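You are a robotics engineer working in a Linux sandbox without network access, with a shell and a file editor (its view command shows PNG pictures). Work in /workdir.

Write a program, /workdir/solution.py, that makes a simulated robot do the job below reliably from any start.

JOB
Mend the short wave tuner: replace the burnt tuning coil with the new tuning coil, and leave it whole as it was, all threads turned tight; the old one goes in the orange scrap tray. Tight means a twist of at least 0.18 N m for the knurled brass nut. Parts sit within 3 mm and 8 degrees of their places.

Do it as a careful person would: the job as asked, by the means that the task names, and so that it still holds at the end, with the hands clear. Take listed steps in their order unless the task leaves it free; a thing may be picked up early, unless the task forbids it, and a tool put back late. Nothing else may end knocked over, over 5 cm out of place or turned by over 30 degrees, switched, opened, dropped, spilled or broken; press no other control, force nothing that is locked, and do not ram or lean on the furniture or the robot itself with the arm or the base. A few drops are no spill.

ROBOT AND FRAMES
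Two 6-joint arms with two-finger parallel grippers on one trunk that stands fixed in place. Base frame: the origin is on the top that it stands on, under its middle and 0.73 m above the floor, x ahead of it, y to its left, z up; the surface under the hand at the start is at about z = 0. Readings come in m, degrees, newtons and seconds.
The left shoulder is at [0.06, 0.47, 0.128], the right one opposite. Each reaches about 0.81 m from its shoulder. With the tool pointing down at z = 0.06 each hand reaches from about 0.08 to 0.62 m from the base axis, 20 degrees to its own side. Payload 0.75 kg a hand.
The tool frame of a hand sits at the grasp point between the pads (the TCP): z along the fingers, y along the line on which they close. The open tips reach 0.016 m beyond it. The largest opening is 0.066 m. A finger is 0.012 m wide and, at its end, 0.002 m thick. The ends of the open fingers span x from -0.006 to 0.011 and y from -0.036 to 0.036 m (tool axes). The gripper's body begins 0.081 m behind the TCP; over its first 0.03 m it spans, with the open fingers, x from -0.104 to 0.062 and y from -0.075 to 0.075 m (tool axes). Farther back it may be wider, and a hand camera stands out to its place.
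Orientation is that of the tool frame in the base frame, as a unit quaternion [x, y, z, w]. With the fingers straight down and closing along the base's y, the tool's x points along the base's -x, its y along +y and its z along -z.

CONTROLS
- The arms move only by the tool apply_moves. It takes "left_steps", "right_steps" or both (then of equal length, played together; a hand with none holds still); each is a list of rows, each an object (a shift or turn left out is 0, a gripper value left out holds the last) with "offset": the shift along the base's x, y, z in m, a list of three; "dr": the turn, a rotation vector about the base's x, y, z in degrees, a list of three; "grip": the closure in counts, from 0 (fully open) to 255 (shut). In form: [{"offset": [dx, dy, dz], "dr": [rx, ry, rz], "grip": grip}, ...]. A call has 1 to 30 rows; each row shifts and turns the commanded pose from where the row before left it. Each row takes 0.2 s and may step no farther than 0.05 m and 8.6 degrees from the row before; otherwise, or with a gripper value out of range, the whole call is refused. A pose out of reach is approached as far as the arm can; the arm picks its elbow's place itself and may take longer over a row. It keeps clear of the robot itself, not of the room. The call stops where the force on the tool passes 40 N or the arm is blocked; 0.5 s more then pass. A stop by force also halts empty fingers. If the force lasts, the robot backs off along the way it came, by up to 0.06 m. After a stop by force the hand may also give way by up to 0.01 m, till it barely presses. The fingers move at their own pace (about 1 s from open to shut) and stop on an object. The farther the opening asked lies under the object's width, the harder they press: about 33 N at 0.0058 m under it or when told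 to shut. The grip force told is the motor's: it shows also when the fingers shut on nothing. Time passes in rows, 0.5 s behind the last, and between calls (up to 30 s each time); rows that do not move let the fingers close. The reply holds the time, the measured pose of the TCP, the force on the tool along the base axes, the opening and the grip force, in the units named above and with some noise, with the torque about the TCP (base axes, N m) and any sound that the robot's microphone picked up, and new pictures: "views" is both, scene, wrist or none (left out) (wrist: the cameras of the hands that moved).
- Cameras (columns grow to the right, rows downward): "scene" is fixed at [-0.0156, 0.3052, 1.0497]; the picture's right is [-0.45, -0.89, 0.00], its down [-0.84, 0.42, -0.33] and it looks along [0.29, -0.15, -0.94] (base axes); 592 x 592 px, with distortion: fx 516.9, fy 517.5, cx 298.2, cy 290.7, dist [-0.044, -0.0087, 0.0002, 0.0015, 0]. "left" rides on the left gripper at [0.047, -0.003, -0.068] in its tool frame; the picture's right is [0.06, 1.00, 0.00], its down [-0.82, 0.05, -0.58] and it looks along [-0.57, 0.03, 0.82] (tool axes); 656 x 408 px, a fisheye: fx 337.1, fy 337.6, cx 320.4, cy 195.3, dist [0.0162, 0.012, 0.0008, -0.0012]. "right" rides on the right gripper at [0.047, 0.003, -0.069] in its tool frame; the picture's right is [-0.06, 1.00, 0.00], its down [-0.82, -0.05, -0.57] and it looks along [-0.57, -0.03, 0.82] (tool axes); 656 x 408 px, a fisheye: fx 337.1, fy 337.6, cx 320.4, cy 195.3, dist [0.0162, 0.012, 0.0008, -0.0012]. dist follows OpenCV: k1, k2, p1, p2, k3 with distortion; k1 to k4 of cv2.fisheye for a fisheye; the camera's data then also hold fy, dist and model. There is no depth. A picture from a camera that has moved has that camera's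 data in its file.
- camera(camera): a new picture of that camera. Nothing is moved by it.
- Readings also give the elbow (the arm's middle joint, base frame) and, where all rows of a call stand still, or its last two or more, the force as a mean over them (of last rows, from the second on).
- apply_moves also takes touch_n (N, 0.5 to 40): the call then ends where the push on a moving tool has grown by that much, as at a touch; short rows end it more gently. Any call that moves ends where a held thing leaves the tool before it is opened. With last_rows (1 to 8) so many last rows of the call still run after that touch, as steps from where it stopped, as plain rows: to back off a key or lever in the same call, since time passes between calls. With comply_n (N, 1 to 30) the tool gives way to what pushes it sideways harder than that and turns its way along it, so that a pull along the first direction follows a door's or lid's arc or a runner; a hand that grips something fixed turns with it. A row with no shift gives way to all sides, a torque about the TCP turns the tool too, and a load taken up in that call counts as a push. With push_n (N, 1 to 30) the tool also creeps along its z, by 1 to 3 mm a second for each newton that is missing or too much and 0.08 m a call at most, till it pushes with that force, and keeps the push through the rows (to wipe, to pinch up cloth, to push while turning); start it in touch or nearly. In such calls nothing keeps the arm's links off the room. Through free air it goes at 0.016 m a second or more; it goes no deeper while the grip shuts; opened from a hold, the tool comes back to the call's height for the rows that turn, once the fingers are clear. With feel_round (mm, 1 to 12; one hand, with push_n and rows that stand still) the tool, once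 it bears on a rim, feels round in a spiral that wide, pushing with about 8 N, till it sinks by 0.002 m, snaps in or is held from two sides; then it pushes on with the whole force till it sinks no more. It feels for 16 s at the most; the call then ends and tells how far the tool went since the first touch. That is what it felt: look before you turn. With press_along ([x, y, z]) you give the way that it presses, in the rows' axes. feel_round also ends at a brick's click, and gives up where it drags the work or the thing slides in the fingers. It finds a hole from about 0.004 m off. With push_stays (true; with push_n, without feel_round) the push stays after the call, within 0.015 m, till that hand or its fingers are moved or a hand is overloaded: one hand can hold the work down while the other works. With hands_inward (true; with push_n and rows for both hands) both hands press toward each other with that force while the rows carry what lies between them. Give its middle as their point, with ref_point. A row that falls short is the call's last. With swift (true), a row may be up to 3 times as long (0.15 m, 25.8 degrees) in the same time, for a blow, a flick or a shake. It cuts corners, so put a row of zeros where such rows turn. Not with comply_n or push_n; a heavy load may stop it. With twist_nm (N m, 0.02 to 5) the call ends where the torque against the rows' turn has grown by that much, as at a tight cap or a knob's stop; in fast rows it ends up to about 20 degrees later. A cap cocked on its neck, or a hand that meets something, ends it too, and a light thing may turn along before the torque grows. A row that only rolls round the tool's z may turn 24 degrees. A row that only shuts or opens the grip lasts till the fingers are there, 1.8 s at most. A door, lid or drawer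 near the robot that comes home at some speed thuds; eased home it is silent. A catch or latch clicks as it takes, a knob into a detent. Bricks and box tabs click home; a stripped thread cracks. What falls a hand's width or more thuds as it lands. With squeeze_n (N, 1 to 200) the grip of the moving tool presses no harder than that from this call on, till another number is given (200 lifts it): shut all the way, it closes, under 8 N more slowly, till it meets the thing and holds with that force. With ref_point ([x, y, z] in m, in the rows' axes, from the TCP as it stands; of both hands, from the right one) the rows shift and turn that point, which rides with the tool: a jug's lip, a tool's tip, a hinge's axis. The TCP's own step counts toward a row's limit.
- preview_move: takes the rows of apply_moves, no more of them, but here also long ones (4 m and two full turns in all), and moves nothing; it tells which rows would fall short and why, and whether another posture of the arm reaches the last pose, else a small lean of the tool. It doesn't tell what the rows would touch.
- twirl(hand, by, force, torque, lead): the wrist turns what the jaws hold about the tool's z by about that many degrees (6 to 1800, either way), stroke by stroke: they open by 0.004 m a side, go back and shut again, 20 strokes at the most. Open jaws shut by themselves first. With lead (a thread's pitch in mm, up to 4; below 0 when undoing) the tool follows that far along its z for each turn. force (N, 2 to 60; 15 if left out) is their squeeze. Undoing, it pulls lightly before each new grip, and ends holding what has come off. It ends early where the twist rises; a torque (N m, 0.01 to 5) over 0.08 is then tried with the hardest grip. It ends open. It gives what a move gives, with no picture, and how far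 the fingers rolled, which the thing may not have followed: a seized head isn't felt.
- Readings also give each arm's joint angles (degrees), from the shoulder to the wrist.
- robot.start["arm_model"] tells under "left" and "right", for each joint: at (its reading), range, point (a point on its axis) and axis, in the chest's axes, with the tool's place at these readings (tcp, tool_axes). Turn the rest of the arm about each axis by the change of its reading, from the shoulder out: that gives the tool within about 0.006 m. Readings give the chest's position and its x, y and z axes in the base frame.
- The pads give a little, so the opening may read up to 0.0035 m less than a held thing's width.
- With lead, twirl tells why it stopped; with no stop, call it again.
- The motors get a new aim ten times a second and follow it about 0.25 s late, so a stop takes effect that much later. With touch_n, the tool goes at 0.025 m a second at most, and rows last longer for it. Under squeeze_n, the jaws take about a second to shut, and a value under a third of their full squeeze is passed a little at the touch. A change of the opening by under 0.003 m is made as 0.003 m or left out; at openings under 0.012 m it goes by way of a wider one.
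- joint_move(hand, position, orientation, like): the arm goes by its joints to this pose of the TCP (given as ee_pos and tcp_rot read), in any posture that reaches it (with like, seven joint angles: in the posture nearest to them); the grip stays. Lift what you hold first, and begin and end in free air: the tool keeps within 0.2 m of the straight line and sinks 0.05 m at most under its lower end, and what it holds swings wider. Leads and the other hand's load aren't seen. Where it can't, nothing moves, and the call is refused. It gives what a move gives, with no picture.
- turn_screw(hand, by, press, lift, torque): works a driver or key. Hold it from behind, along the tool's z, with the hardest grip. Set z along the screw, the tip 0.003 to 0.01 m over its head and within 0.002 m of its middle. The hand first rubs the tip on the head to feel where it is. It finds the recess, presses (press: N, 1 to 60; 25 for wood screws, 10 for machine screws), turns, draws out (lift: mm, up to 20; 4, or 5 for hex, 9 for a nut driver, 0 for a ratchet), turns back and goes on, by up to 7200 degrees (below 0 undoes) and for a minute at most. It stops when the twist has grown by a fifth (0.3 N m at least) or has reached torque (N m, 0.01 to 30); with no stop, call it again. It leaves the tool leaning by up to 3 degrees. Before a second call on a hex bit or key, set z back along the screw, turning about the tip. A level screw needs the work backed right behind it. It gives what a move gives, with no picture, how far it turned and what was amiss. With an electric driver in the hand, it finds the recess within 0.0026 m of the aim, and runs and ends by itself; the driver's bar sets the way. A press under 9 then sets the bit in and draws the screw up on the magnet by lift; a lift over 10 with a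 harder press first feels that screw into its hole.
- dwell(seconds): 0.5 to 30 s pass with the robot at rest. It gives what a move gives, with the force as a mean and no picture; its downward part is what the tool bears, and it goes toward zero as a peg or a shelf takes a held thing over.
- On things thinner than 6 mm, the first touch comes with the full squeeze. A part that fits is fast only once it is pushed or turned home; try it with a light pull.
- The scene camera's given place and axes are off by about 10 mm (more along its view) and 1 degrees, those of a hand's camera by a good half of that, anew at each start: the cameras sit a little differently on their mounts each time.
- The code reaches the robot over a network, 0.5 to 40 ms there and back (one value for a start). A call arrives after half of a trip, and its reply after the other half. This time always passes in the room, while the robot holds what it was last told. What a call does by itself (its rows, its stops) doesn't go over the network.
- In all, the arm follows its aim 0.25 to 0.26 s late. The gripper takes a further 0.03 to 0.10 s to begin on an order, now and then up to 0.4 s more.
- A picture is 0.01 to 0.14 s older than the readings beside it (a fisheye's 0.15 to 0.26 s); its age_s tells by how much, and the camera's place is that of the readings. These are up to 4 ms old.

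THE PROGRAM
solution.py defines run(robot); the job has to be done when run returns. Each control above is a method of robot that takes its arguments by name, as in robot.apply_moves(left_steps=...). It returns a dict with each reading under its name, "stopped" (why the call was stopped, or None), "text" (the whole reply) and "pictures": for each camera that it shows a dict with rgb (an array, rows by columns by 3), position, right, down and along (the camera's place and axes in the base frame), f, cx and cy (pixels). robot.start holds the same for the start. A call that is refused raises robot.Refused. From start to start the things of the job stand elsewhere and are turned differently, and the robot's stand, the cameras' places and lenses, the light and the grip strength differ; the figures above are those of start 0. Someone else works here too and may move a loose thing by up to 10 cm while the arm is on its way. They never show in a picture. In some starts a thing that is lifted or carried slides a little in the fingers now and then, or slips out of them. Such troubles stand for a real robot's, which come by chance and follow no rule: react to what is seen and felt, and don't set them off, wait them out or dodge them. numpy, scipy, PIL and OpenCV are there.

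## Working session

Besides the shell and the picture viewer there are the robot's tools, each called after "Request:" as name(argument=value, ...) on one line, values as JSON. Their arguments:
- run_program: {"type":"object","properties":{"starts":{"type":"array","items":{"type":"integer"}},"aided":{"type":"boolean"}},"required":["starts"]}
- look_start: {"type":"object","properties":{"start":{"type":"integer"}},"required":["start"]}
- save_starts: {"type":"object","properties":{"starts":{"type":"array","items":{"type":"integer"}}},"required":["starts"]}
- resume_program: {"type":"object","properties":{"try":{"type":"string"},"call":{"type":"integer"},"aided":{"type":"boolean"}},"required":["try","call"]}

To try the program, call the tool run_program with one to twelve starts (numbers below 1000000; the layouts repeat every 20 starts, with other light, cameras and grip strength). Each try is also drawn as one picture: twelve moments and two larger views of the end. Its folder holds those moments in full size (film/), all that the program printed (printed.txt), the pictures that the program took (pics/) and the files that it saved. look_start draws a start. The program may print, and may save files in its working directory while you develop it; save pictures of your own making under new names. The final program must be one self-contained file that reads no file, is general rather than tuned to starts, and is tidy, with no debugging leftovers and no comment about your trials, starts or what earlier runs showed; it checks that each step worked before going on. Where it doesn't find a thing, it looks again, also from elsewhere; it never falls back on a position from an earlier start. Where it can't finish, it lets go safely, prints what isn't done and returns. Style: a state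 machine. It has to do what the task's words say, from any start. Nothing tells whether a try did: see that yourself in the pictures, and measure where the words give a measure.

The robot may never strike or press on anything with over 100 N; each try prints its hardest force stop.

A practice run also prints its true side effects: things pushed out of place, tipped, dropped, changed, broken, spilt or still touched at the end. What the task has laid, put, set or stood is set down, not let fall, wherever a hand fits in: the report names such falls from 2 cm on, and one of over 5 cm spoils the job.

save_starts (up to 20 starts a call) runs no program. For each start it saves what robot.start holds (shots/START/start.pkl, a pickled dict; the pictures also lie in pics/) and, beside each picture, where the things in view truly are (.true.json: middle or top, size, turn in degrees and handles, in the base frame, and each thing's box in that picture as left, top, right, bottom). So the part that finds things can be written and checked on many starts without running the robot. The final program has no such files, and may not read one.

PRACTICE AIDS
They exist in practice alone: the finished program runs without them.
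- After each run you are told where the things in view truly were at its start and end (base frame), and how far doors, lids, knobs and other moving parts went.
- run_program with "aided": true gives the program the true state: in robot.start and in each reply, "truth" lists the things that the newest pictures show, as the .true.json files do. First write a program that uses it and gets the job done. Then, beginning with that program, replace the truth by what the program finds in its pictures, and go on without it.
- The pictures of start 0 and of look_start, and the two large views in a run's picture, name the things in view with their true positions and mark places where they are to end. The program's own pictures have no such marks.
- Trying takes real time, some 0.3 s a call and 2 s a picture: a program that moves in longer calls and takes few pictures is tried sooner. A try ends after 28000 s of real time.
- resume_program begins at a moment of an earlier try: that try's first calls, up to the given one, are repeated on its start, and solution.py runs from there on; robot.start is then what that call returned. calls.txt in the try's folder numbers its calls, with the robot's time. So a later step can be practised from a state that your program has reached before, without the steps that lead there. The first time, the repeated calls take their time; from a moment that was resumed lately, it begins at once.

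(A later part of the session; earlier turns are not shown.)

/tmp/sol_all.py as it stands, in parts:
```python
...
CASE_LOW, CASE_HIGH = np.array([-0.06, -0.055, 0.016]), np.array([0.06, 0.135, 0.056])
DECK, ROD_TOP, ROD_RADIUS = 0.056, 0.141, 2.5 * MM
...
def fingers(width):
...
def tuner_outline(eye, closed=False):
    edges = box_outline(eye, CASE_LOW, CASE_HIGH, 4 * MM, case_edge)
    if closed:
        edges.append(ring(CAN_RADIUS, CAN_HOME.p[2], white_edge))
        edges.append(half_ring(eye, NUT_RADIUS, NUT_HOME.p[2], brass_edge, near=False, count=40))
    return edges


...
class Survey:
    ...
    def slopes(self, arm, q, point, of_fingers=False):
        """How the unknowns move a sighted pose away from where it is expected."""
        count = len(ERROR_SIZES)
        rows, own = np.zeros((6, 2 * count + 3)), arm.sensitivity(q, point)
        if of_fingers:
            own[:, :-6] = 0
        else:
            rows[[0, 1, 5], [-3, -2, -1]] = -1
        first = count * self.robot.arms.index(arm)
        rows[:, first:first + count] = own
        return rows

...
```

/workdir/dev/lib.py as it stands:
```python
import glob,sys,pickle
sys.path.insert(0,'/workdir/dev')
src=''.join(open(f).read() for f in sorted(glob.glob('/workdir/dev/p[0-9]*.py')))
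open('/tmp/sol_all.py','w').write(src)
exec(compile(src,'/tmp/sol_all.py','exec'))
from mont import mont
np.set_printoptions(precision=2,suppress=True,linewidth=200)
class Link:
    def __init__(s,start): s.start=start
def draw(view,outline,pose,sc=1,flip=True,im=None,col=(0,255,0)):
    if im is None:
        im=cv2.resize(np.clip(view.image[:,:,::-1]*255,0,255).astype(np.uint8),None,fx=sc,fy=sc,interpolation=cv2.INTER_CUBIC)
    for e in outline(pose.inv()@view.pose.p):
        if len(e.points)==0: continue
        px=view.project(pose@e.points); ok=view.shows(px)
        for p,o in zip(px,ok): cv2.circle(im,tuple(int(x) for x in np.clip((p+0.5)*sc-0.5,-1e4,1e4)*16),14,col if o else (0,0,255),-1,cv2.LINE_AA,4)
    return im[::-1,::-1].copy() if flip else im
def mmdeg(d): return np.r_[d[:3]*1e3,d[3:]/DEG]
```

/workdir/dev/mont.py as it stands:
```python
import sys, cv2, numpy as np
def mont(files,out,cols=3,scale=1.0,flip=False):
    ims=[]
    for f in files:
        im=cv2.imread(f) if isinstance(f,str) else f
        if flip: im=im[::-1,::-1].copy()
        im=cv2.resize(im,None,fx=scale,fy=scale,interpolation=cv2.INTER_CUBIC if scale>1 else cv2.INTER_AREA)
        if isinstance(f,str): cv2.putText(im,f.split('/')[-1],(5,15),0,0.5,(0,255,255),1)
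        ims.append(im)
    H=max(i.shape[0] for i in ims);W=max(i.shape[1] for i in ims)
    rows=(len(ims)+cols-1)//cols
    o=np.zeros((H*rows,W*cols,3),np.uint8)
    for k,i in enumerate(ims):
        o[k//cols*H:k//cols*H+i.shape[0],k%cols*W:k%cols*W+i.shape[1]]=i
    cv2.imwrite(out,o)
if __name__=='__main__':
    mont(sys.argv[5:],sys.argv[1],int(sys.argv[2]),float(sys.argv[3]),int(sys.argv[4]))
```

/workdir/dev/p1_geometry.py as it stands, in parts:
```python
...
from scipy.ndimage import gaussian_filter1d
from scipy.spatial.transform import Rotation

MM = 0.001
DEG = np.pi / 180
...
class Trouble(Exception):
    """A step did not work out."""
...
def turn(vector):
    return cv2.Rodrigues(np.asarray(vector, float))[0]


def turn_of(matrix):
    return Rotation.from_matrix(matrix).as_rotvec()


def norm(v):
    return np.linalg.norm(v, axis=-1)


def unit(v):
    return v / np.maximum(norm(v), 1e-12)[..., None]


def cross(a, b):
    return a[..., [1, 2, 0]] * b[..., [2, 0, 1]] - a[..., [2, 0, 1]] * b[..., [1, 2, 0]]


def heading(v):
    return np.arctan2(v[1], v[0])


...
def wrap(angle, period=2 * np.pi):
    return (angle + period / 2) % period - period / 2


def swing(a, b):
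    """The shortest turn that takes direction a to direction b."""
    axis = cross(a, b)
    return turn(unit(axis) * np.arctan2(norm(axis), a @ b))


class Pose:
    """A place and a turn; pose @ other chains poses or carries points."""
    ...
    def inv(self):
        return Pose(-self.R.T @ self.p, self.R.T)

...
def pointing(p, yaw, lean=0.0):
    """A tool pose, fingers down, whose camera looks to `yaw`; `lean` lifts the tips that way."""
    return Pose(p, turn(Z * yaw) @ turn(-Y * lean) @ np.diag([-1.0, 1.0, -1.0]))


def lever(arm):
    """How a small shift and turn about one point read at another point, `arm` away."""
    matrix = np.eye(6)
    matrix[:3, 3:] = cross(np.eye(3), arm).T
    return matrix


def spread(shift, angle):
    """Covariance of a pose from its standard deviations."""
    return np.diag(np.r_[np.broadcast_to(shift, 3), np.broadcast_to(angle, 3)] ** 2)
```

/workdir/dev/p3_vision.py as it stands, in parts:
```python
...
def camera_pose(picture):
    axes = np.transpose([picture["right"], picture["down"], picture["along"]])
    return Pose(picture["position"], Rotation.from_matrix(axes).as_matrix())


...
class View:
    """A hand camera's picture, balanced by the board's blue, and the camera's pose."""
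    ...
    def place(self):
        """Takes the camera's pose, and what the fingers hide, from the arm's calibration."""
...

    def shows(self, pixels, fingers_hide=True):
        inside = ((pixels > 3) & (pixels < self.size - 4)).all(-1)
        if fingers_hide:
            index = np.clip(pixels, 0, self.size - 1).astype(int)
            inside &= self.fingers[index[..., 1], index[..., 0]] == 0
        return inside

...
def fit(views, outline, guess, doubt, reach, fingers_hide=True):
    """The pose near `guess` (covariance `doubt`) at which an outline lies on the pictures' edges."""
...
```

View /tmp/m.png

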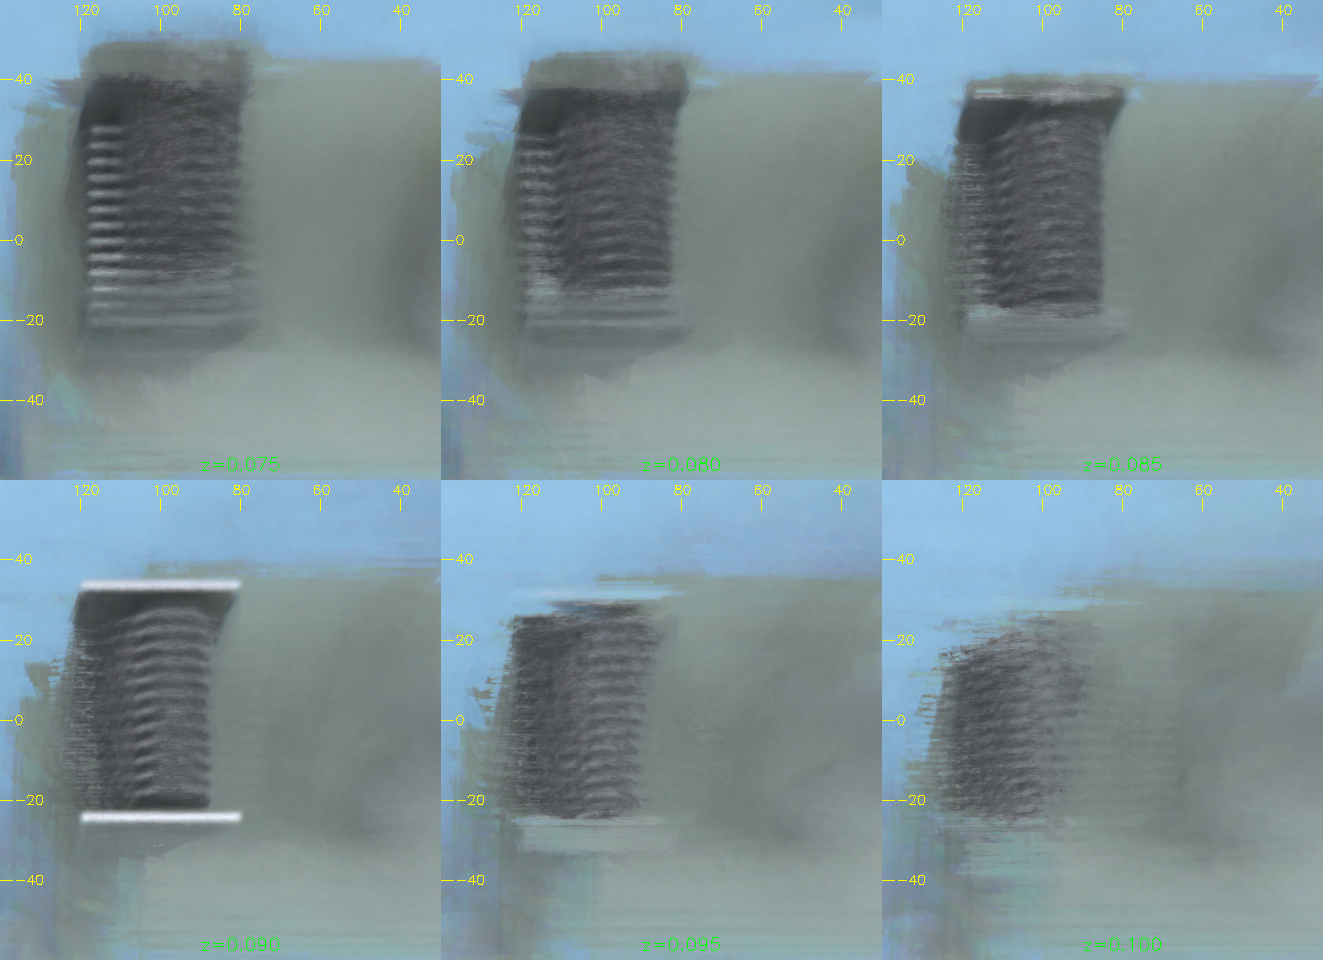

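```bash
cd /workdir
cat > dev/p2_arm.py <<'EOF'
# ---------------------------------------------------------------- the arms

JOINTS = [0, 1, 3, 4, 5, 6]
WRIST, ALL_JOINTS = [3, 4, 5], [0, 1, 2, 3, 4, 5]
OPENING = 0.066
STIFFNESS = np.array([43.0, 265.0, 227.0, 10.0, 37.0, 10.4])
FRICTION_BAND = np.array([0.27, 0.6, 0.45, 0.15, 0.18, 0.35]) * DEG
# Joint zeros, shift of the arm's foot, give of shoulder and elbow, camera shift and turn.
ERROR_SIZES = np.r_[np.array([1.2, 1.0, 1.2, 3.0, 2.0, 3.0]) * DEG, [4 * MM] * 3, [0.005] * 2,
                    4 * MM, 4 * MM, 7 * MM, [0.4 * DEG] * 3]


class Arm:
    """Kinematics of one arm, with the errors of its readings as far as they are known.

    `q` holds the joint readings and `aim` the commanded joints.  They differ by
    the arm's droop and by a slack that friction keeps within `band` of `bias`.
    """

    def __init__(self, name, start):
        model, chest = start["arm_model"][name], np.array(start["chest position"])
        self.name = name
        self.zero = np.array(model["at"])[JOINTS] * DEG
        self.limits = np.array(model["range"])[JOINTS] * DEG
        self.points = np.array(model["point"])[JOINTS] + chest
        self.axes = unit(np.array(model["axis"])[JOINTS])
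        self.tcp = Pose(model["tcp"] + chest, Rotation.from_matrix(np.transpose(model["tool_axes"])).as_matrix())
        self.shoulder = self.points[1]
        self.side = np.sign(self.shoulder[1])
        self.errors = np.zeros(len(ERROR_SIZES))
        self.bias, self.band = np.zeros(6), FRICTION_BAND.copy()
        self.held = None
        self.read(start)
        self.given_mount = self.chain(self.q)[0].inv() @ camera_pose(start["pictures"][name])
        self.aim = self.q + self.droop(self.q)
        aimed, down = self.chain(self.aim)[0], pointing(np.zeros(3), 0.0)
        if norm((aimed - down)[3:]) < 2 * DEG:
            self.aim = self.solve(down + aimed.p, self.aim, self.chain)

    def read(self, reply):
        key = self.name + "_"
        pose = Pose(reply[key + "ee_pos"], Rotation.from_quat(reply[key + "tcp_rot"]).as_matrix())
        coarse = np.array(reply[key + "joint angles"])[JOINTS] * DEG
        at, joints, axes = self.chain(coarse)
        weights = np.r_[[1 / (0.1 * MM)] * 3, [1 / (0.05 * DEG)] * 3]
        rows = self.jacobian(at.p, joints, axes) * weights[:, None]
        self.q = coarse + np.linalg.solve(rows.T @ rows + np.eye(6) / (0.04 * DEG) ** 2,
                                          rows.T @ (weights * (pose - at)))
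        self.width = reply[key + "gripper_width"]
        self.force = np.array(reply[key + "wrist_force"])
        self.twist = -np.array(reply[key + "ft_torque"]) @ pose.axis

    def chain(self, q):
        """The tool's pose as read at joint angles q, with each joint's place and axis."""
        R, t, joints, axes = np.eye(3), np.zeros(3), [], []
        for point, axis, angle in zip(self.points, self.axes, q - self.zero):
            joints.append(R @ point + t)
            axes.append(R @ axis)
            R = R @ turn(axis * angle)
            t = joints[-1] - R @ point
        return Pose(t, R) @ self.tcp, np.array(joints), np.array(axes)

    @staticmethod
    def jacobian(point, joints, axes):
        return np.vstack([cross(axes, point - joints).T, axes.T])

    def true_chain(self, q):
        angles = q + self.errors[:6]
        angles[1:3] += self.errors[9:11] * (q - self.zero)[1:3]
        pose, joints, axes = self.chain(angles)
        return pose + self.errors[6:9], joints + self.errors[6:9], axes

    @property
    def tool(self):
        return self.true_chain(self.q)[0]

    @property
    def mount(self):
        return self.given_mount.moved(self.errors[11:])

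    @property
    def slack(self):
        return self.aim - self.q - self.droop(self.q) - self.bias

    def droop(self, q):
        """How far the command has to lead the joints to carry the arm's own weight."""
        tool, joints, axes = self.chain(q)
        torques = np.zeros(6)
        for count, point, weight in ((2, joints[2], 8.2), (3, joints[4], 6.5), (6, tool @ (-0.1 * Z), 1.2)):
            torques[:count] += weight * cross(axes, point - joints)[:count, 2]
        return torques / STIFFNESS

    def strain(self, force, point=np.zeros(3)):
        """How far the command has to lead the joints for the tool's `point` to exert `force`."""
        tool, joints, axes = self.chain(self.q)
        return self.jacobian(tool @ point, joints, axes)[:3].T @ force / STIFFNESS

    def learn(self, before):
        """Takes the friction's bias and band from where a free move has ended."""
        moved, slack = self.q - before, self.slack
        way = np.where(np.abs(moved) > 0.08 * DEG, np.sign(moved), np.sign(slack) * (np.abs(slack) > self.band))
        surprise = np.clip(slack - way * self.band, -0.6 * DEG, 0.6 * DEG) * np.abs(way)
        self.bias = self.bias + 0.4 * surprise
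        self.band = np.clip(self.band + 0.15 * way * surprise, 0.3 * FRICTION_BAND, 2.5 * FRICTION_BAND)

    def sensitivity(self, q, point):
        """How each error moves a pose at `point` that rides with the camera."""
        tool, joints, axes = self.true_chain(q)
        by_joint = self.jacobian(point, joints, axes)
        by_mount = lever(point - tool @ self.mount.p) @ np.kron(np.eye(2), tool.R)
        return np.hstack([by_joint, np.eye(6)[:, :3], (by_joint * (q - self.zero))[:, 1:3], by_mount])

    def solve(self, pose, seed, chain=None):
        """Joint readings near `seed` that truly put the tool at `pose`, or None."""
        q = seed.copy()
        for _ in range(15):
            at, joints, axes = (chain or self.true_chain)(q)
            miss = pose - at
            if np.abs(miss).max() < 2e-5:
                return q
            rows = self.jacobian(at.p, joints, axes)
            step = np.linalg.solve(rows.T @ rows + 1e-5 * np.eye(6), rows.T @ miss)
            q += step * min(1, 0.5 / np.abs(step).max())
        return None

    def posture(self, pose):
        """Joint readings for `pose` with the elbow up and a positive wrist bend, or None."""
        wrist = pose @ (self.tcp.inv() @ self.points[4])
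        if norm(wrist - self.shoulder) > norm(np.diff(self.points[[1, 2, 4]], axis=0)).sum() - 2 * MM:
            return None
        swung = wrap(heading(wrist - self.shoulder) - heading(self.points[4] - self.shoulder))
        q = np.array([self.zero[0] + swung * self.axes[0, 2], 0, 90 * DEG, 0, 90 * DEG, 0])
        for _ in range(5):
            _, joints, axes = self.true_chain(q)
            step = np.linalg.lstsq(self.jacobian(joints[4], joints, axes)[:3, :3], wrist - joints[4], rcond=None)[0]
            q[:3] += step * min(1, 0.6 / max(np.abs(step).max(), 1e-9))
        at, _, axes = self.true_chain(q)
        q[3] = np.arctan2(cross(at.axis, pose.axis) @ axes[3], at.axis @ pose.axis)
        q[4] = np.arccos(np.clip(axes[3] @ pose.axis, -1, 1))
        at, _, axes = self.true_chain(q)
        q[5] = turn_of(swing(pose.axis, at.axis) @ pose.R @ at.R.T) @ axes[5]
        q = self.solve(pose, q)
        if q is not None:
            q[[3, 5]] = wrap(q[[3, 5]])
        return q

    def ease(self, q):
        """How far posture q is from joint limits, a stretched elbow and a straight wrist."""
        if q is None:
            return -np.inf
        return min((q - self.limits[:, 0]).min(), (self.limits[:, 1] - q).min(),
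                   (q[2] - 20 * DEG) / 2, q[4] - 10 * DEG, 130 * DEG - abs(q[3]))

    def line(self, goal, q):
        """Postures along the straight line from posture q to the true pose `goal`, or None."""
        here = self.true_chain(q)[0]
        change = goal - here
        count = int(max(norm(change[:3]) / 0.012, norm(change[3:]) / (5 * DEG))) + 1
        path = []
        for k in range(1, count + 1):
            q = self.solve(here.moved(change * k / count), q)
            if q is None or (q < self.limits[:, 0]).any() or (q > self.limits[:, 1]).any():
                return None
            path.append(q)
        return path


class Robot:
    """The robot's calls, with moves in true places and the joints' friction allowed for."""

    def __init__(self, link):
        self.link = link
        self.left, self.right = Arm("left", link.start), Arm("right", link.start)
        self.arms = (self.left, self.right)
        self.at_rest = True

    def other(self, arm):
        return self.right if arm is self.left else self.left

    def call(self, name, **arguments):
        reply = getattr(self.link, name)(**arguments)
        if "left_ee_pos" in reply:
            for arm in self.arms:
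                arm.read(reply)
        self.at_rest = name in ("dwell", "camera")
        return reply

    def picture(self, arm):
        if not self.at_rest:
            self.call("dwell", seconds=0.6)
        return self.call("camera", camera=arm.name)["pictures"][arm.name]

    def grip(self, arm, width, squeeze=200):
        counts = int(round(255 * (1 - np.clip(width / OPENING, 0, 1))))
        self.call("apply_moves", **{arm.name + "_steps": [{"grip": counts}]}, squeeze_n=squeeze)

    def command(self, arm, aims):
        """Plays one row for each commanded posture; tells whether all of them ran."""
        poses = [arm.chain(q)[0] for q in [arm.aim] + list(aims)]
        rows = [b - a for a, b in zip(poses, poses[1:])]
        steps = [{"offset": row[:3].tolist(), "dr": (row[3:] / DEG).tolist()} for row in rows]
        for first in range(0, len(steps), 30):
            reply = self.call("apply_moves", **{arm.name + "_steps": steps[first:first + 30]})
            if reply["stopped"] or "out of reach" in reply["text"]:
                arm.aim = arm.q + arm.droop(arm.q) + arm.bias
                return False
        arm.aim = aims[-1]
        return True

    def shift_aim(self, arm, change, rows):
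        return self.command(arm, np.linspace(arm.aim, arm.aim + change, rows + 1)[1:])

    def follow(self, arm, path, pace=0.03, free=True):
        """Goes through the postures of `path`, at about `pace` metres a row."""
        before, slack, aims = arm.q, arm.slack, [arm.aim]
        for last, q in zip([arm.q] + list(path), path):
            still = np.abs(q - last) < 0.02 * DEG
            slack = np.where(still, np.clip(slack, -arm.band, arm.band), np.sign(q - last) * arm.band)
            aims.append(q + arm.droop(q) + arm.bias + slack)
        aims = np.array(aims)
        poses = [arm.chain(q)[0] for q in aims]
        changes = np.array([b - a for a, b in zip(poses, poses[1:])])
        costs = np.max([norm(changes[:, :3]) / pace, norm(changes[:, 3:]) / min(7 * DEG, 5 * pace),
                        np.abs(np.diff(aims, axis=0)).max(1) / (7 * DEG)], axis=0)
        marks = np.r_[0, np.cumsum(costs + 1e-9)]
        speeds = np.r_[0.5, np.ones(int(np.ceil(marks[-1]))), 0.4]
        stops = np.cumsum(speeds) / speeds.sum() * marks[-1]
        done = self.command(arm, np.transpose([np.interp(stops, marks, column) for column in aims.T]))
        if done and free:
            arm.learn(before)
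        return done

    def go(self, arm, goal, pace=0.02, free=True):
        path = arm.line(goal, arm.q)
        if path is None or not self.follow(arm, path, pace, free):
            raise Trouble(f"the {arm.name} hand did not get where it had to go")

    def settle(self, arm, goal, across=0.7 * MM, height=1 * MM, angle=1 * DEG, point=np.zeros(3), tries=10):
        """Corrects the pose at the tool's `point`, by the light wrist joints where they suffice."""
        tolerance = np.array([across, across, height, angle, angle, angle])
        for attempt in range(tries + 1):
            tool, joints, axes = arm.true_chain(arm.q)
            miss = np.r_[goal @ point - tool @ point, (goal - tool)[3:]] / tolerance
            if max(norm(miss[:2]), np.abs(miss[2:]).max()) < 1:
                return True
            if attempt == tries:
                return False
            rows = arm.jacobian(tool @ point, joints, axes) / tolerance[:, None]
            for chosen in (WRIST, [0] + WRIST, [0, 2] + WRIST, ALL_JOINTS):
                step = np.zeros(6)
                step[chosen] = np.linalg.lstsq(rows[:, chosen], miss, rcond=None)[0]
                if np.abs(miss - rows @ step).max() < 0.75:
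                    break
            self.follow(arm, [arm.q + step])

    def exert(self, arm, force, point=np.zeros(3), rows=4):
        """Leans the command so that the tool, where it is, exerts about `force`."""
        strain = arm.strain(force, point)
        friction = arm.band * np.clip(strain / (0.3 * arm.band), -1, 1)
        return self.shift_aim(arm, strain + friction - arm.slack, rows)

    def roll(self, arm, angle, step=20 * DEG):
        """Turns the tool clockwise about its own axis, by the last joint alone."""
        return self.shift_aim(arm, np.eye(6)[5] * angle, int(np.ceil(abs(angle) / step)))


EOF
cat > dev/p5_survey.py <<'EOF'
# ---------------------------------------------------------------- calibration

PICTURE_NOISE = spread(0.2 * MM, 0.06 * DEG)


class Survey:
    """A Kalman filter for where the tuner stands and how far the arms' readings are off."""

    def __init__(self, robot):
        self.robot = robot
        self.tuner = Pose()
        self.covariance = np.diag(np.r_[ERROR_SIZES, ERROR_SIZES, 0, 0, 0] ** 2)
        self.last_posture = {arm: arm.q for arm in robot.arms}

    def own(self, arm):
        first = len(ERROR_SIZES) * self.robot.arms.index(arm)
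        return np.arange(first, first + len(ERROR_SIZES))

    def loosen(self, shift=3 * MM, angle=2 * DEG):
        """Allows for the tuner having been moved."""
        self.covariance[-3:, -3:] += np.diag([shift, shift, angle]) ** 2

    def slopes(self, view, point, of_fingers=False):
        """How the unknowns move a sighted pose away from where it is expected."""
        rows = np.zeros((6, len(self.covariance)))
        rows[:, self.own(view.arm)] = view.arm.sensitivity(view.q, point)
        if of_fingers:
            rows[:, self.own(view.arm)[:-6]] = 0
        else:
            rows[[0, 1, 5], [-3, -2, -1]] = -1
        return rows

    def note(self, view, found, of_fingers=False):
        """Takes in one sighting, unless it is far from all that is known."""
        to_camera = lever(found.pose.p - view.pose.p)
        noise = np.linalg.inv(found.information / 3 + np.eye(6)) + to_camera @ PICTURE_NOISE @ to_camera.T
        relative, taken = view.pose.inv() @ found.pose, np.zeros(len(self.covariance))
        for attempt in range(3):
            seen = view.pose @ relative
            rows = self.slopes(view, seen.p, of_fingers)
            miss = (view.tool if of_fingers else self.tuner) - seen + rows @ taken
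            weight = np.linalg.inv(rows @ self.covariance @ rows.T + noise)
            if attempt == 0 and miss @ weight @ miss > 60:
                return False
            gain = self.covariance @ rows.T @ weight
            step, taken = gain @ miss - taken, gain @ miss
            for arm in self.robot.arms:
                arm.errors = arm.errors + step[self.own(arm)]
            self.tuner = self.tuner.moved(np.r_[step[-3:-1], 0, 0, 0, step[-1]])
            view.place()
        self.covariance -= gain @ rows @ self.covariance
        self.covariance = (self.covariance + self.covariance.T) / 2
        return True

    def see_fingers(self, view):
        found = fit([view], fingers(view.width), view.tool, spread(5 * MM, 0.5 * DEG), 32, fingers_hide=False)
        return found.share > 0.4 and self.note(view, found, of_fingers=True)

    def doubt(self, view, point):
        """Covariance of the tuner's pose, at `point`, as this view's camera would see it."""
        rows = self.slopes(view, point)
        rows[:, -3:] = lever(point - self.tuner.p) @ rows[:, -3:]
        return rows @ self.covariance @ rows.T

    def see_tuner(self, view, outline):
        """Fits the tuner's outline to the view and takes in the result."""
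        drifting = self.own(view.arm)[:9]
        travel = min(norm(view.q - self.last_posture[view.arm]), 2.0)
        self.covariance[drifting, drifting] += travel * (0.03 * ERROR_SIZES[:9]) ** 2
        self.last_posture[view.arm] = view.q
        doubt = 4 * self.doubt(view, self.tuner.p) + spread(1 * MM, 0.4 * DEG)
        found = fit([view], outline, self.tuner, doubt, view.reach(self.tuner.p + Z * DECK, doubt))
        self.last = found
        return found.found >= 35 and found.share > 0.45 and self.note(view, found)


EOF
python3 - <<'EOF'
import re
p='/workdir/dev/p3_vision.py'; s=open(p).read()
s=s.replace('''    def shows(self, pixels''','''    def reach(self, point, doubt):
        """How many pixels a search has to cover for a thing at `point` with this covariance."""
        return max(7.0, 1.5 * np.sqrt(np.trace(doubt[:3, :3])) * self.focal[0] / norm(point - self.pose.p))

    def shows(self, pixels''')
open(p,'w').write(s)
EOF
cat > dev/p6_room.py <<'EOF'
# ---------------------------------------------------------------- free space

# Spheres (x, y, z, radius) that cover a finger, y counted from its pad, and the rest of a hand.
FINGER_SPHERES = np.array([[1, 1.5, 14, 3], [6, 1.5, 14, 3], [-1, 3, 6, 4], [6, 3, 6, 4], [-3, 4, -3, 5], [7, 4, -3, 5],
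                           [-8, 8, -18, 9], [9, 8, -18, 9], [-12, 15, -42, 15], [15, 15, -42, 15],
                           [0, 20, -68, 22]]) * MM
HAND_SPHERES = np.array([[0, -58, -95, 23], [0, -29, -95, 24], [0, 0, -95, 24], [0, 29, -95, 24], [0, 58, -95, 23],
                         [51, 0, -75, 18], [32, 0, -100, 20], [-58, 0, -120, 27], [-88, 8, -120, 27],
                         [-88, -8, -120, 27], [0, 0, -135, 40], [0, 0, -200, 40]]) * MM

Box = namedtuple("Box", "pose low high")
Cylinder = namedtuple("Cylinder", "pose radius low high")


def distance(solid, points):
    """How far the points are outside a box or cylinder; negative inside."""
    local = (points - solid.pose.p) @ solid.pose.R
    if isinstance(solid, Box):
        beyond = np.maximum(solid.low - local, local - solid.high)
    else:
        beyond = np.stack([norm(local[:, :2]) - solid.radius,
                           np.maximum(solid.low - local[:, 2], local[:, 2] - solid.high)], 1)
    return norm(np.maximum(beyond, 0)) + np.minimum(beyond.max(1), 0)


def hand_spheres(width):
    finger = FINGER_SPHERES + [0, width / 2, 0, 0]
    return np.vstack([finger, finger * [1, -1, 1, 1], HAND_SPHERES])


def arm_spheres(arm, q, spheres):
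    """Centres and radii of the hand's spheres and of the forearm's, at posture q."""
    tool, joints, _ = arm.true_chain(q)
    forearm = np.linspace(joints[4], joints[2], 6)[1:]
    return np.vstack([tool @ spheres[:, :3], forearm]), np.r_[spheres[:, 3], [0.04] * len(forearm)]


def clearance(arm, postures, spheres, solids, other=None):
    """The least gap, over the postures, between the arm and the solids or the other arm."""
    centres, radii = (np.concatenate(part) for part in zip(*(arm_spheres(arm, q, spheres) for q in postures)))
    gaps = [(distance(solid, centres) - radii).min() for solid in solids]
    if other is not None:
        theirs, sizes = arm_spheres(other, other.q, hand_spheres(other.width))
        gaps.append((cdist(centres, theirs) - radii[:, None] - sizes).min() - 0.012)
    return min(gaps)


EOF
sed -i 's/^from scipy.spatial.transform import Rotation/from scipy.spatial.distance import cdist\nfrom scipy.spatial.transform import Rotation/' dev/p1_geometry.py
cat > dev/t_survey.py <<'EOF'
from lib import *
import time
L=pickle.load(open(sys.argv[1]+'/log.pkl','rb')); yc=float(sys.argv[2])
robot=Robot(Link(L[0][2])); S=Survey(robot); S.tuner=Pose([0.345,yc-0.04,0]); S.loosen(0.01,3*DEG)
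closed=sys.argv[3]=='1'; E=[]
for a in robot.arms:
    f=S.see_fingers(View(L[0][2]['pictures'][a.name],a)); print(f,mmdeg(a.errors[11:]),a.slack/DEG)
for name,k,r,cmd in L[1:]:
    if 'left_ee_pos' in r:
        for a in robot.arms: a.read(r)
    if name=='camera':
        a=getattr(robot,k['camera']); t=time.time(); v=View(r['pictures'][a.name],a); T=S.tuner; tool=v.tool
        ok=S.see_tuner(v,lambda e:tuner_outline(e,closed)); f=S.last
        top=Z*0.14; E.append(np.r_[(f.pose@top-T@top)*1e3,mmdeg(f.pose-T)[3:]])
        if not ok or len(E)<4: print(len(E),ok,f.found,round(f.share,2),E[-1])
print(np.sqrt((np.array(E[3:])**2).mean(0)))
print(S.tuner.p*1e3,turn_of(S.tuner.R)/DEG)
for a in robot.arms: print(a.errors[:6]/DEG,a.errors[6:9]*1e3,a.errors[9:11]*100,mmdeg(a.errors[11:]))
EOF
cd dev; for c in 1 0; do python3 t_survey.py ../runs/004_start0 0.1 $c;  python3 t_survey.py ../runs/004_start15 -0.05 $c; done
```

```text
True [-0.45  1.3   4.22  0.1   0.16  0.01] [ 0.04  0.2  -0.24 -0.06  0.33  0.22]
True [ 4.24  0.76 -9.13 -0.03  0.02  0.22] [ 0.01  0.54 -0.93 -0.03  0.8   0.49]
1 True 151 0.89 [ 1.06  0.33 -1.57  1.46 -1.2  -1.03]
2 True 161 0.91 [-0.17 -0.14 -0.25 -0.04  0.23 -0.19]
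3 True 166 0.96 [ 0.3   0.41 -0.57 -0.02  0.01 -0.03]
[0.3  0.47 0.3  0.08 0.11 0.11]
[343.67  57.15   0.  ] [ 0.    0.   -0.17]
[-0.31 -0.01  0.11  1.65 -0.33  0.85] [0.07 0.44 1.89] [0.05 0.24] [-0.54  1.82  4.17  0.41  0.15  0.17]
[0. 0. 0. 0. 0. 0.] [0. 0. 0.] [0. 0.] [ 4.24  0.76 -9.13 -0.03  0.02  0.22]
True [ 1.17  5.87  1.37 -0.05  0.43 -0.23] [ 0.01  0.64 -1.11 -0.03  0.92  0.44]
True [-0.01 -1.83 -3.47 -0.17  0.2  -0.07] [ 0.08  0.24 -0.29 -0.15  0.39  0.4 ]
1 True 131 0.87 [-7.36  0.66  0.35  2.06  3.11  2.77]
2 True 129 0.87 [ 0.19 -0.37  0.05  0.06  0.04  0.16]
3 True 118 0.87 [-0.18 -0.04  0.27  0.2   0.17  0.23]
23 False 70 0.45 [-0.83  0.08  0.07 -0.08 -0.03 -0.04]
33 False 66 0.42 [-0.98 -0.97  0.3   0.1  -0.04 -0.21]
[0.6  0.48 0.45 0.11 0.18 0.13]
[348.14 -95.29   0.  ] [ 0.    0.   -0.63]
[0. 0. 0. 0. 0. 0.] [0. 0. 0.] [0. 0.] [ 1.17  5.87  1.37 -0.05  0.43 -0.23]
[ 0.6   0.28 -0.02 -3.87 -0.08  4.17] [-0.41  1.02  1.32] [-0.08  0.07] [-0.24 -2.2  -3.61 -0.42  0.34 -0.2 ]
True [-0.45  1.3   4.22  0.1   0.16  0.01] [ 0.04  0.2  -0.24 -0.06  0.33  0.22]
True [ 4.24  0.76 -9.13 -0.03  0.02  0.22] [ 0.01  0.54 -0.93 -0.03  0.8   0.49]
1 True 81 0.81 [ 0.67  0.6  -1.4   1.34 -1.36 -1.1 ]
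2 True 89 0.83 [-0.79  0.49  0.43 -0.34  0.08 -0.23]
3 True 96 0.93 [ 2.89 -1.07 -1.6   0.66  1.11  0.23]
[0.79 0.45 0.4  0.14 0.31 0.11]
[342.88  56.37   0.  ] [ 0.    0.   -0.44]
[-0.15 -0.34  0.2   1.62 -0.32  0.73] [0.41 0.42 0.12] [0.13 0.26] [-0.58  1.81  4.2   0.38  0.16  0.16]
[0. 0. 0. 0. 0. 0.] [0. 0. 0.] [0. 0.] [ 4.24  0.76 -9.13 -0.03  0.02  0.22]
True [ 1.17  5.87  1.37 -0.05  0.43 -0.23] [ 0.01  0.64 -1.11 -0.03  0.92  0.44]
True [-0.01 -1.83 -3.47 -0.17  0.2  -0.07] [ 0.08  0.24 -0.29 -0.15  0.39  0.4 ]
1 True 62 0.77 [-9.    2.02  1.22  1.43  2.54  2.46]
2 True 59 0.75 [ 1.84 -2.12 -2.39  0.58  0.23  0.4 ]
3 True 47 0.72 [ 0.67 -0.33 -0.25  0.26  0.65 -0.07]
16 False 27 0.31 [-0.12  0.46  0.07 -0.23 -0.31  0.11]
23 False 34 0.34 [-0.38  0.16 -0.13 -0.03 -0.09  0.05]
32 False 32 0.36 [-0.01  1.25 -0.97 -0.33 -0.09 -0.02]
33 False 26 0.26 [-0.    0.56 -1.37 -0.31  0.06 -0.02]
[0.73 0.77 0.69 0.28 0.29 0.15]
[348.39 -94.51   0.  ] [ 0.    0.   -0.48]
[0. 0. 0. 0. 0. 0.] [0. 0. 0.] [0. 0.] [ 1.17  5.87  1.37 -0.05  0.43 -0.23]
[ 0.62  0.33 -0.2  -3.83 -0.01  3.98] [-0.39  0.81  0.7 ] [-0.01  0.14] [-0.21 -1.76 -3.72 -0.32  0.33 -0.13]
```

```bash
cd /workdir; python3 - <<'EOF'
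p='/workdir/dev/p2_arm.py'; s=open(p).read()
s=s.replace('''        aimed, down = self.chain(self.aim)[0], pointing(np.zeros(3), 0.0)
        if norm((aimed - down)[3:]) < 2 * DEG:
            self.aim = self.solve(down + aimed.p, self.aim, self.chain)
''','''        aimed, _, axes = self.chain(self.aim)
        off_plumb = (pointing(aimed.p, 0.0) - aimed)[3:]
        if norm(off_plumb) < 2 * DEG:
            self.aim += self.band * (np.linalg.pinv(axes.T * self.band) @ off_plumb)
''')
open(p,'w').write(s)
EOF
cd dev; cat > t_hold.py <<'EOF'
from lib import *
st=pickle.load(open('../shots/2/start.pkl','rb')); robot=Robot(Link(st)); L,R=robot.arms
for ry in (-0.09,-0.04,0.01,0.06):
    T=Pose([0.345,ry,0]); cap=Box(T,np.array([-0.025,0.08,0.056]),np.array([0.035,0.12,0.094])); coil=Cylinder(T,0.023,0.056,0.12); case=Box(T,CASE_LOW,CASE_HIGH)
    print('rod',ry,'natural yaws',heading(T.p-L.shoulder)/DEG,heading(T.p-R.shoulder)/DEG)
    res=[]
    for lr,yr in product((20,30,40),(-30,-15,0,15,30)):
        pr=pointing(T.p+Z*0.104,heading(T.p-R.shoulder)+yr*DEG,lr*DEG); q=R.posture(pr); q2=R.posture(pr+Z*0.095)
        if min(R.ease(q),R.ease(q2))<0: continue
        R.q=q; R.width=0.031
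        for ll,yl,hy in product((25,35,45),(-30,-15,0,15,30),(0.04,0.05)):
            pl=pointing(T.p+[0,hy,0.056],heading(T.p-L.shoulder)+yl*DEG,ll*DEG)@Pose([-0.004,0,-0.017]); ql=L.posture(pl)
            if L.ease(ql)<0: continue
            sp=hand_spheres(0.0); c1=clearance(L,[ql],sp,[cap,coil]); 
            c2=min(clearance(L,[ql],sp,[],R) for R.q in (q,q2))
            res.append((min(c1,c2),c1,c2,lr,yr,ll,yl,hy,L.ease(ql)/DEG,R.ease(q)/DEG))
    res.sort(reverse=True)
    for r in res[:3]+[r for r in res if r[3]<=30 and r[5]<=35][:4]+[r for r in res if r[3]<=30 and r[5]<=35 and r[7]==0.04][:2]: print('  ',np.array(r[:3])*1e3,r[3:8],np.array(r[8:]))
EOF
time python3 t_hold.py
```

```text
rod -0.09 natural yaws -63.01504277249986 53.103567597942394
   [-6.66 -6.66  5.68] (40, 30, 45, 30, 0.04) [23.36 25.15]
   [-6.66 -6.66 -0.53] (40, 15, 45, 30, 0.04) [23.36 13.32]
   [-6.66 -6.66 -6.15] (40, 0, 45, 30, 0.04) [23.36  7.38]
   [-16.03 -10.98 -16.03] (30, -30, 35, -30, 0.05) [30.3  32.57]
   [-16.6  -10.98 -16.6 ] (30, -15, 35, -15, 0.05) [24.25 25.61]
   [-17.23 -10.98 -17.23] (30, -30, 35, -15, 0.05) [24.25 32.57]
   [-17.93 -10.98 -17.93] (30, -15, 35, 0, 0.05) [19.56 25.61]
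   [-23.93 -10.98 -23.93] (30, -15, 35, -15, 0.04) [25.05 25.61]
   [-24.6  -10.98 -24.6 ] (30, -15, 35, 0, 0.04) [20.64 25.61]
rod -0.04 natural yaws -60.790179938977516 56.43930286539709
   [-5.   -5.    5.79] (40, 30, 45, 30, 0.04) [20.71 26.9 ]
   [-5.   -5.   -0.32] (40, 15, 45, 30, 0.04) [20.71 15.57]
   [-5.16 -5.16 14.16] (40, 30, 45, 30, 0.05) [19.83 26.9 ]
   [-16.35 -10.98 -16.35] (30, -30, 35, -30, 0.05) [30.1  35.48]
   [-16.64 -10.98 -16.64] (30, -30, 35, -15, 0.05) [20.07 35.48]
   [-17.22 -10.98 -17.22] (30, -15, 35, -15, 0.05) [20.07 28.69]
   [-18.03 -10.98 -18.03] (30, 30, 35, -30, 0.05) [30.1  35.48]
   [-24.04 -10.98 -24.04] (30, -15, 35, -15, 0.04) [20.55 28.69]
   [-24.26 -10.98 -24.26] (30, -30, 35, -30, 0.04) [30.4  35.48]
rod 0.01 natural yaws -58.206664510393225 59.277387378879176
   [-2.98 -2.98  5.24] (40, 30, 45, 30, 0.04) [19.07 29.64]
   [-2.98 -2.98 -0.5 ] (40, 15, 45, 30, 0.04) [19.07 18.83]
   [-3.47 -3.47 13.55] (40, 30, 45, 30, 0.05) [18.28 29.64]
   [-16.27 -10.98 -16.27] (30, -30, 35, -15, 0.05) [17.05 30.44]
   [-16.51 -10.98 -16.51] (30, -30, 35, -30, 0.05) [27.53 30.44]
   [-17.96 -10.98 -17.96] (30, -15, 35, -15, 0.05) [17.05 32.27]
   [-18.04 -10.98 -18.04] (30, 30, 35, -30, 0.05) [27.53 30.44]
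   [-23.84 -10.98 -23.84] (30, -30, 35, -30, 0.04) [27.54 30.44]
   [-24.37 -10.98 -24.37] (30, -15, 35, -15, 0.04) [17.25 32.27]
rod 0.06 natural yaws -55.18369858612106 61.71020672445335
   [-0.56 -0.56  4.42] (40, 30, 45, 30, 0.04) [18.2  28.04]
   [-1.1  -0.56 -1.1 ] (40, 15, 45, 30, 0.04) [18.2 23.3]
   [-1.59 -1.59 12.64] (40, 30, 45, 30, 0.05) [17.45 28.04]
   [-16.02 -10.98 -16.02] (30, -30, 35, -15, 0.05) [15.07 22.82]
   [-16.54 -10.98 -16.54] (30, -30, 35, -30, 0.05) [25.98 22.82]
   [-18.03 -10.98 -18.03] (30, -15, 35, -30, 0.05) [25.98 25.07]
   [-18.1  -10.98 -18.1 ] (30, 30, 35, -30, 0.05) [25.98 22.82]
   [-23.86 -10.98 -23.86] (30, -30, 35, -30, 0.04) [25.72 22.82]
   [-25.01 -10.98 -25.01] (30, -15, 35, -15, 0.04) [14.98 25.07]
real	0m5.221s
user	0m5.393s
sys	0m0.028s
```

```bash
cd /workdir/dev; cat > t_hold.py <<'EOF'
from lib import *
st=pickle.load(open('../shots/2/start.pkl','rb')); robot=Robot(Link(st)); L,R=robot.arms
tot={}
for ry in (-0.09,0.06):
    T=Pose([0.345,ry,0]); cap=Box(T,np.array([-0.025,0.08,0.056]),np.array([0.035,0.12,0.094])); coil=Cylinder(T,0.023,0.056,0.12); case=Box(T,CASE_LOW,CASE_HIGH)
    P=[];H=[]
    for lr,yr in product((25,30,35),(30,45,60,75,90,105)):
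        pr=pointing(T.p+Z*0.106,yr*DEG,lr*DEG); q=R.posture(pr); q2=R.posture(pr+Z*0.093)
        if min(R.ease(q),R.ease(q2))<0: continue
        a=[arm_spheres(R,x,hand_spheres(0.04)) for x in (q,q2)]
        P.append(((lr,yr),np.vstack([x[0] for x in a]),np.concatenate([x[1] for x in a]),q))
    for ll,yl,ro,hy in product((20,30,40,50),(-60,-45,-30,-15,0,15),(-135,-90,-45,0,45,90,135,160,-160),(0.04,0.05)):
        pl=pointing(T.p+[0,hy,0.056],yl*DEG,ll*DEG)@Pose(R=turn(Z*ro*DEG))@Pose([-0.004,0,-0.017]); ql=L.posture(pl)
        if L.ease(ql)<0: continue
        sp=hand_spheres(0.0); c1=min(clearance(L,[ql],sp,[cap,coil]),clearance(L,[ql],sp[sp[:,2]<-0.01],[case])+0.004)
        if c1>0.003:
            c,r=arm_spheres(L,ql,sp)
            for k,c2,r2,q in P:
                tot.setdefault((k,(ll,yl,ro,hy)),[]).append((c1,(cdist(c,c2)-r[:,None]-r2).min(),ql,q))
res=[(min(x[1] for x in v),min(x[0] for x in v),k,v) for k,v in tot.items() if len(v)==2]
res.sort(key=lambda x:-x[0])
for ll in (20,30,40,50):
  for r in [r for r in res if r[2][1][0]==ll][:5]+[r for r in res if r[2][1][0]==ll and r[2][1][2]==0][:2]: print('%.0f %.0f'%(r[0]*1e3,r[1]*1e3),r[2],(r[3][0][2][3:]/DEG).round(),(r[3][1][2][3:]/DEG).round())
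EOF
time python3 t_hold.py
```

```text
4 5 ((35, 105), (20, -30, -135, 0.04)) [-13.  61. 175.] [-13.  44. 169.]
1 5 ((30, 105), (20, -30, -135, 0.04)) [-13.  61. 175.] [-13.  44. 169.]
-1 5 ((35, 90), (20, -30, -135, 0.04)) [-13.  61. 175.] [-13.  44. 169.]
-2 5 ((25, 105), (20, -30, -135, 0.04)) [-13.  61. 175.] [-13.  44. 169.]
-4 3 ((25, 105), (20, -15, -45, 0.05)) [-17.  67. 101.] [-18.  48.  98.]
-1 4 ((35, 105), (30, 0, -90, 0.05)) [-30.  69. 170.] [-36.  50. 175.]
-3 4 ((30, 105), (30, 0, -90, 0.05)) [-30.  69. 170.] [-36.  50. 175.]
-6 4 ((25, 105), (30, 0, -90, 0.05)) [-30.  69. 170.] [-36.  50. 175.]
-8 3 ((30, 105), (30, -15, 135, 0.04)) [-29.  60. -68.] [-34.  42. -65.]
-8 3 ((25, 105), (30, -15, 135, 0.04)) [-29.  60. -68.] [-34.  42. -65.]
26 6 ((30, 105), (40, -15, 90, 0.05)) [-43.  52. -10.] [-55.  37.   1.]
26 6 ((35, 105), (40, -15, 90, 0.05)) [-43.  52. -10.] [-55.  37.   1.]
23 6 ((25, 105), (40, -15, 90, 0.05)) [-43.  52. -10.] [-55.  37.   1.]
17 8 ((25, 105), (40, 0, -160, 0.05)) [ -43.   66. -110.] [-52.  50. -98.]
17 8 ((30, 105), (40, 0, -160, 0.05)) [ -43.   66. -110.] [-52.  50. -98.]
0 5 ((35, 105), (40, 0, 0, 0.05)) [-42.  67.  89.] [-51.  50. 100.]
-3 5 ((35, 105), (40, -15, 0, 0.04)) [-42.  53.  79.] [-54.  38.  90.]
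25 5 ((25, 105), (50, -15, -90, 0.04)) [ -60.   50. -174.] [ -77.   39. -156.]
24 5 ((30, 105), (50, -15, -90, 0.04)) [ -60.   50. -174.] [ -77.   39. -156.]
24 5 ((35, 105), (50, -15, -90, 0.04)) [ -60.   50. -174.] [ -77.   39. -156.]
22 6 ((30, 105), (50, -15, -160, 0.04)) [ -60.   51. -104.] [-77.  40. -85.]
21 6 ((35, 105), (50, -15, -160, 0.04)) [ -60.   51. -104.] [-77.  40. -85.]
16 6 ((35, 105), (50, -15, 0, 0.04)) [-59.  51.  94.] [-75.  40. 113.]
15 6 ((35, 90), (50, -15, 0, 0.04)) [-59.  51.  94.] [-75.  40. 113.]
real	0m2.234s
user	0m2.419s
sys	0m0.016s
```

```bash
cd /workdir/dev; cat > t_hold.py <<'EOF'
from lib import *
st=pickle.load(open('../shots/2/start.pkl','rb')); robot=Robot(Link(st)); L,R=robot.arms
def levers(a,q):
    t,j,ax=a.chain(q); return np.abs(a.jacobian(t.p,j,ax)[2])[3:5]
for puller,holder,ys,hys in ((R,L,(-0.09,0.06),(0.04,0.05,0.06)),(L,R,(-0.09,0.06),(-0.036,-0.045))):
  tot={}
  for ry in ys:
    T=Pose([0.345,ry,0]); cap=Box(T,np.array([-0.025,0.08,0.056]),np.array([0.035,0.12,0.094])); coil=Cylinder(T,0.023,0.056,0.12); case=Box(T,CASE_LOW,CASE_HIGH)
    P=[];H=[]
    for lr,yr,flip in product((20,25,30,35,40),(-20,-10,0,10,20),(0,180)):
        pr=pointing(T.p+Z*0.106,heading(T.p-puller.shoulder)+yr*DEG,lr*DEG)@Pose(R=turn(Z*flip*DEG)); q=puller.posture(pr); q2=puller.posture(pr+Z*0.045)
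        if min(puller.ease(q),puller.ease(q2))<0: continue
        a=[arm_spheres(puller,x,hand_spheres(0.04)) for x in (q,q2)]
        P.append(((lr,yr,flip),np.vstack([x[0] for x in a]),np.concatenate([x[1] for x in a]),q))
    for ll,yl,ro,hy in product((15,20,25,30,35,40,50),(-15,0,15,30),(-160,-135,-90,-45,0,45,90,135,160,180),hys):
        pl=pointing(T.p+[0,hy,0.056],heading(T.p-holder.shoulder)+holder.side*yl*DEG,ll*DEG)@Pose(R=turn(Z*ro*DEG))@Pose([-0.004,0,-0.017]); ql=holder.posture(pl)
        if holder.ease(ql)<0: continue
        sp=hand_spheres(0.0); c1=min(clearance(holder,[ql],sp,[cap,coil]),clearance(holder,[ql],sp[sp[:,2]<-0.01],[case])+0.004)
        if c1>0.002:
            c,r=arm_spheres(holder,ql,sp)
            for k,c2,r2,q in P:
                tot.setdefault((k,(ll,yl,ro,hy)),[]).append((c1,(cdist(c,c2)-r[:,None]-r2).min(),ql,q))
  res=[(min(x[1] for x in v),min(x[0] for x in v),k,v) for k,v in tot.items() if len(v)==2]
  res.sort(key=lambda x:-x[0]); print('puller',puller.name)
  for lr,ll in ((25,30),(30,30),(30,40),(35,25),(35,35),(40,30),(30,50)):
    for r in [r for r in res if r[2][0][0]<=lr and r[2][1][0]<=ll][:2]: print('%.0f %.0f'%(r[0]*1e3,r[1]*1e3),r[2],levers(puller,r[3][0][3]),levers(holder,r[3][0][2]))
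EOF
time python3 t_hold.py
```

```text
puller right
-5 3 ((25, 20, 0), (15, 0, -160, 0.04)) [0.03 0.07] [0.   0.05]
-7 3 ((25, 20, 180), (15, 0, -160, 0.04)) [0.03 0.07] [0.   0.05]
-4 3 ((30, 20, 0), (15, 0, -160, 0.04)) [0.04 0.08] [0.   0.05]
-5 3 ((25, 20, 0), (15, 0, -160, 0.04)) [0.03 0.07] [0.   0.05]
-4 3 ((30, 20, 0), (15, 0, -160, 0.04)) [0.04 0.08] [0.   0.05]
-5 3 ((25, 20, 0), (15, 0, -160, 0.04)) [0.03 0.07] [0.   0.05]
-4 3 ((35, 20, 0), (15, 0, -160, 0.04)) [0.04 0.08] [0.   0.05]
-4 3 ((30, 20, 0), (15, 0, -160, 0.04)) [0.04 0.08] [0.   0.05]
-4 3 ((35, 20, 0), (15, 0, -160, 0.04)) [0.04 0.08] [0.   0.05]
-4 3 ((30, 20, 0), (15, 0, -160, 0.04)) [0.04 0.08] [0.   0.05]
-4 3 ((40, 20, 0), (15, 0, -160, 0.04)) [0.05 0.07] [0.   0.05]
-4 3 ((35, 20, 0), (15, 0, -160, 0.04)) [0.04 0.08] [0.   0.05]
-4 3 ((30, 20, 0), (15, 0, -160, 0.04)) [0.04 0.08] [0.   0.05]
-5 3 ((25, 20, 0), (15, 0, -160, 0.04)) [0.03 0.07] [0.   0.05]
puller left
30 18 ((25, -20, 0), (30, -15, -160, -0.045)) [0.03 0.08] [0.03 0.07]
29 18 ((20, -20, 0), (30, -15, -160, -0.045)) [0.03 0.06] [0.03 0.07]
32 18 ((30, -20, 0), (30, -15, -160, -0.045)) [0.04 0.09] [0.03 0.07]
30 18 ((25, -20, 0), (30, -15, -160, -0.045)) [0.03 0.08] [0.03 0.07]
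39 19 ((25, -20, 0), (40, -15, 180, -0.045)) [0.03 0.08] [0.04 0.03]
39 19 ((25, -20, 0), (40, -15, -160, -0.045)) [0.03 0.08] [0.04 0.03]
27 15 ((35, -20, 0), (25, -15, -160, -0.045)) [0.05 0.1 ] [0.03 0.07]
27 15 ((30, -20, 0), (25, -15, -160, -0.045)) [0.04 0.09] [0.03 0.07]
35 19 ((30, -20, 0), (35, -15, -160, -0.045)) [0.04 0.09] [0.04 0.06]
35 19 ((25, -20, 0), (35, -15, -160, -0.045)) [0.03 0.08] [0.04 0.06]
32 18 ((30, -20, 0), (30, -15, -160, -0.045)) [0.04 0.09] [0.03 0.07]
31 18 ((35, -20, 0), (30, -15, -160, -0.045)) [0.05 0.1 ] [0.03 0.07]
46 19 ((20, -20, 0), (50, -15, 135, -0.045)) [0.03 0.06] [0.05 0.08]
46 20 ((25, -20, 0), (50, -15, 160, -0.045)) [0.03 0.08] [0.05 0.09]
real	0m6.743s
user	0m6.931s
sys	0m0.016s
```

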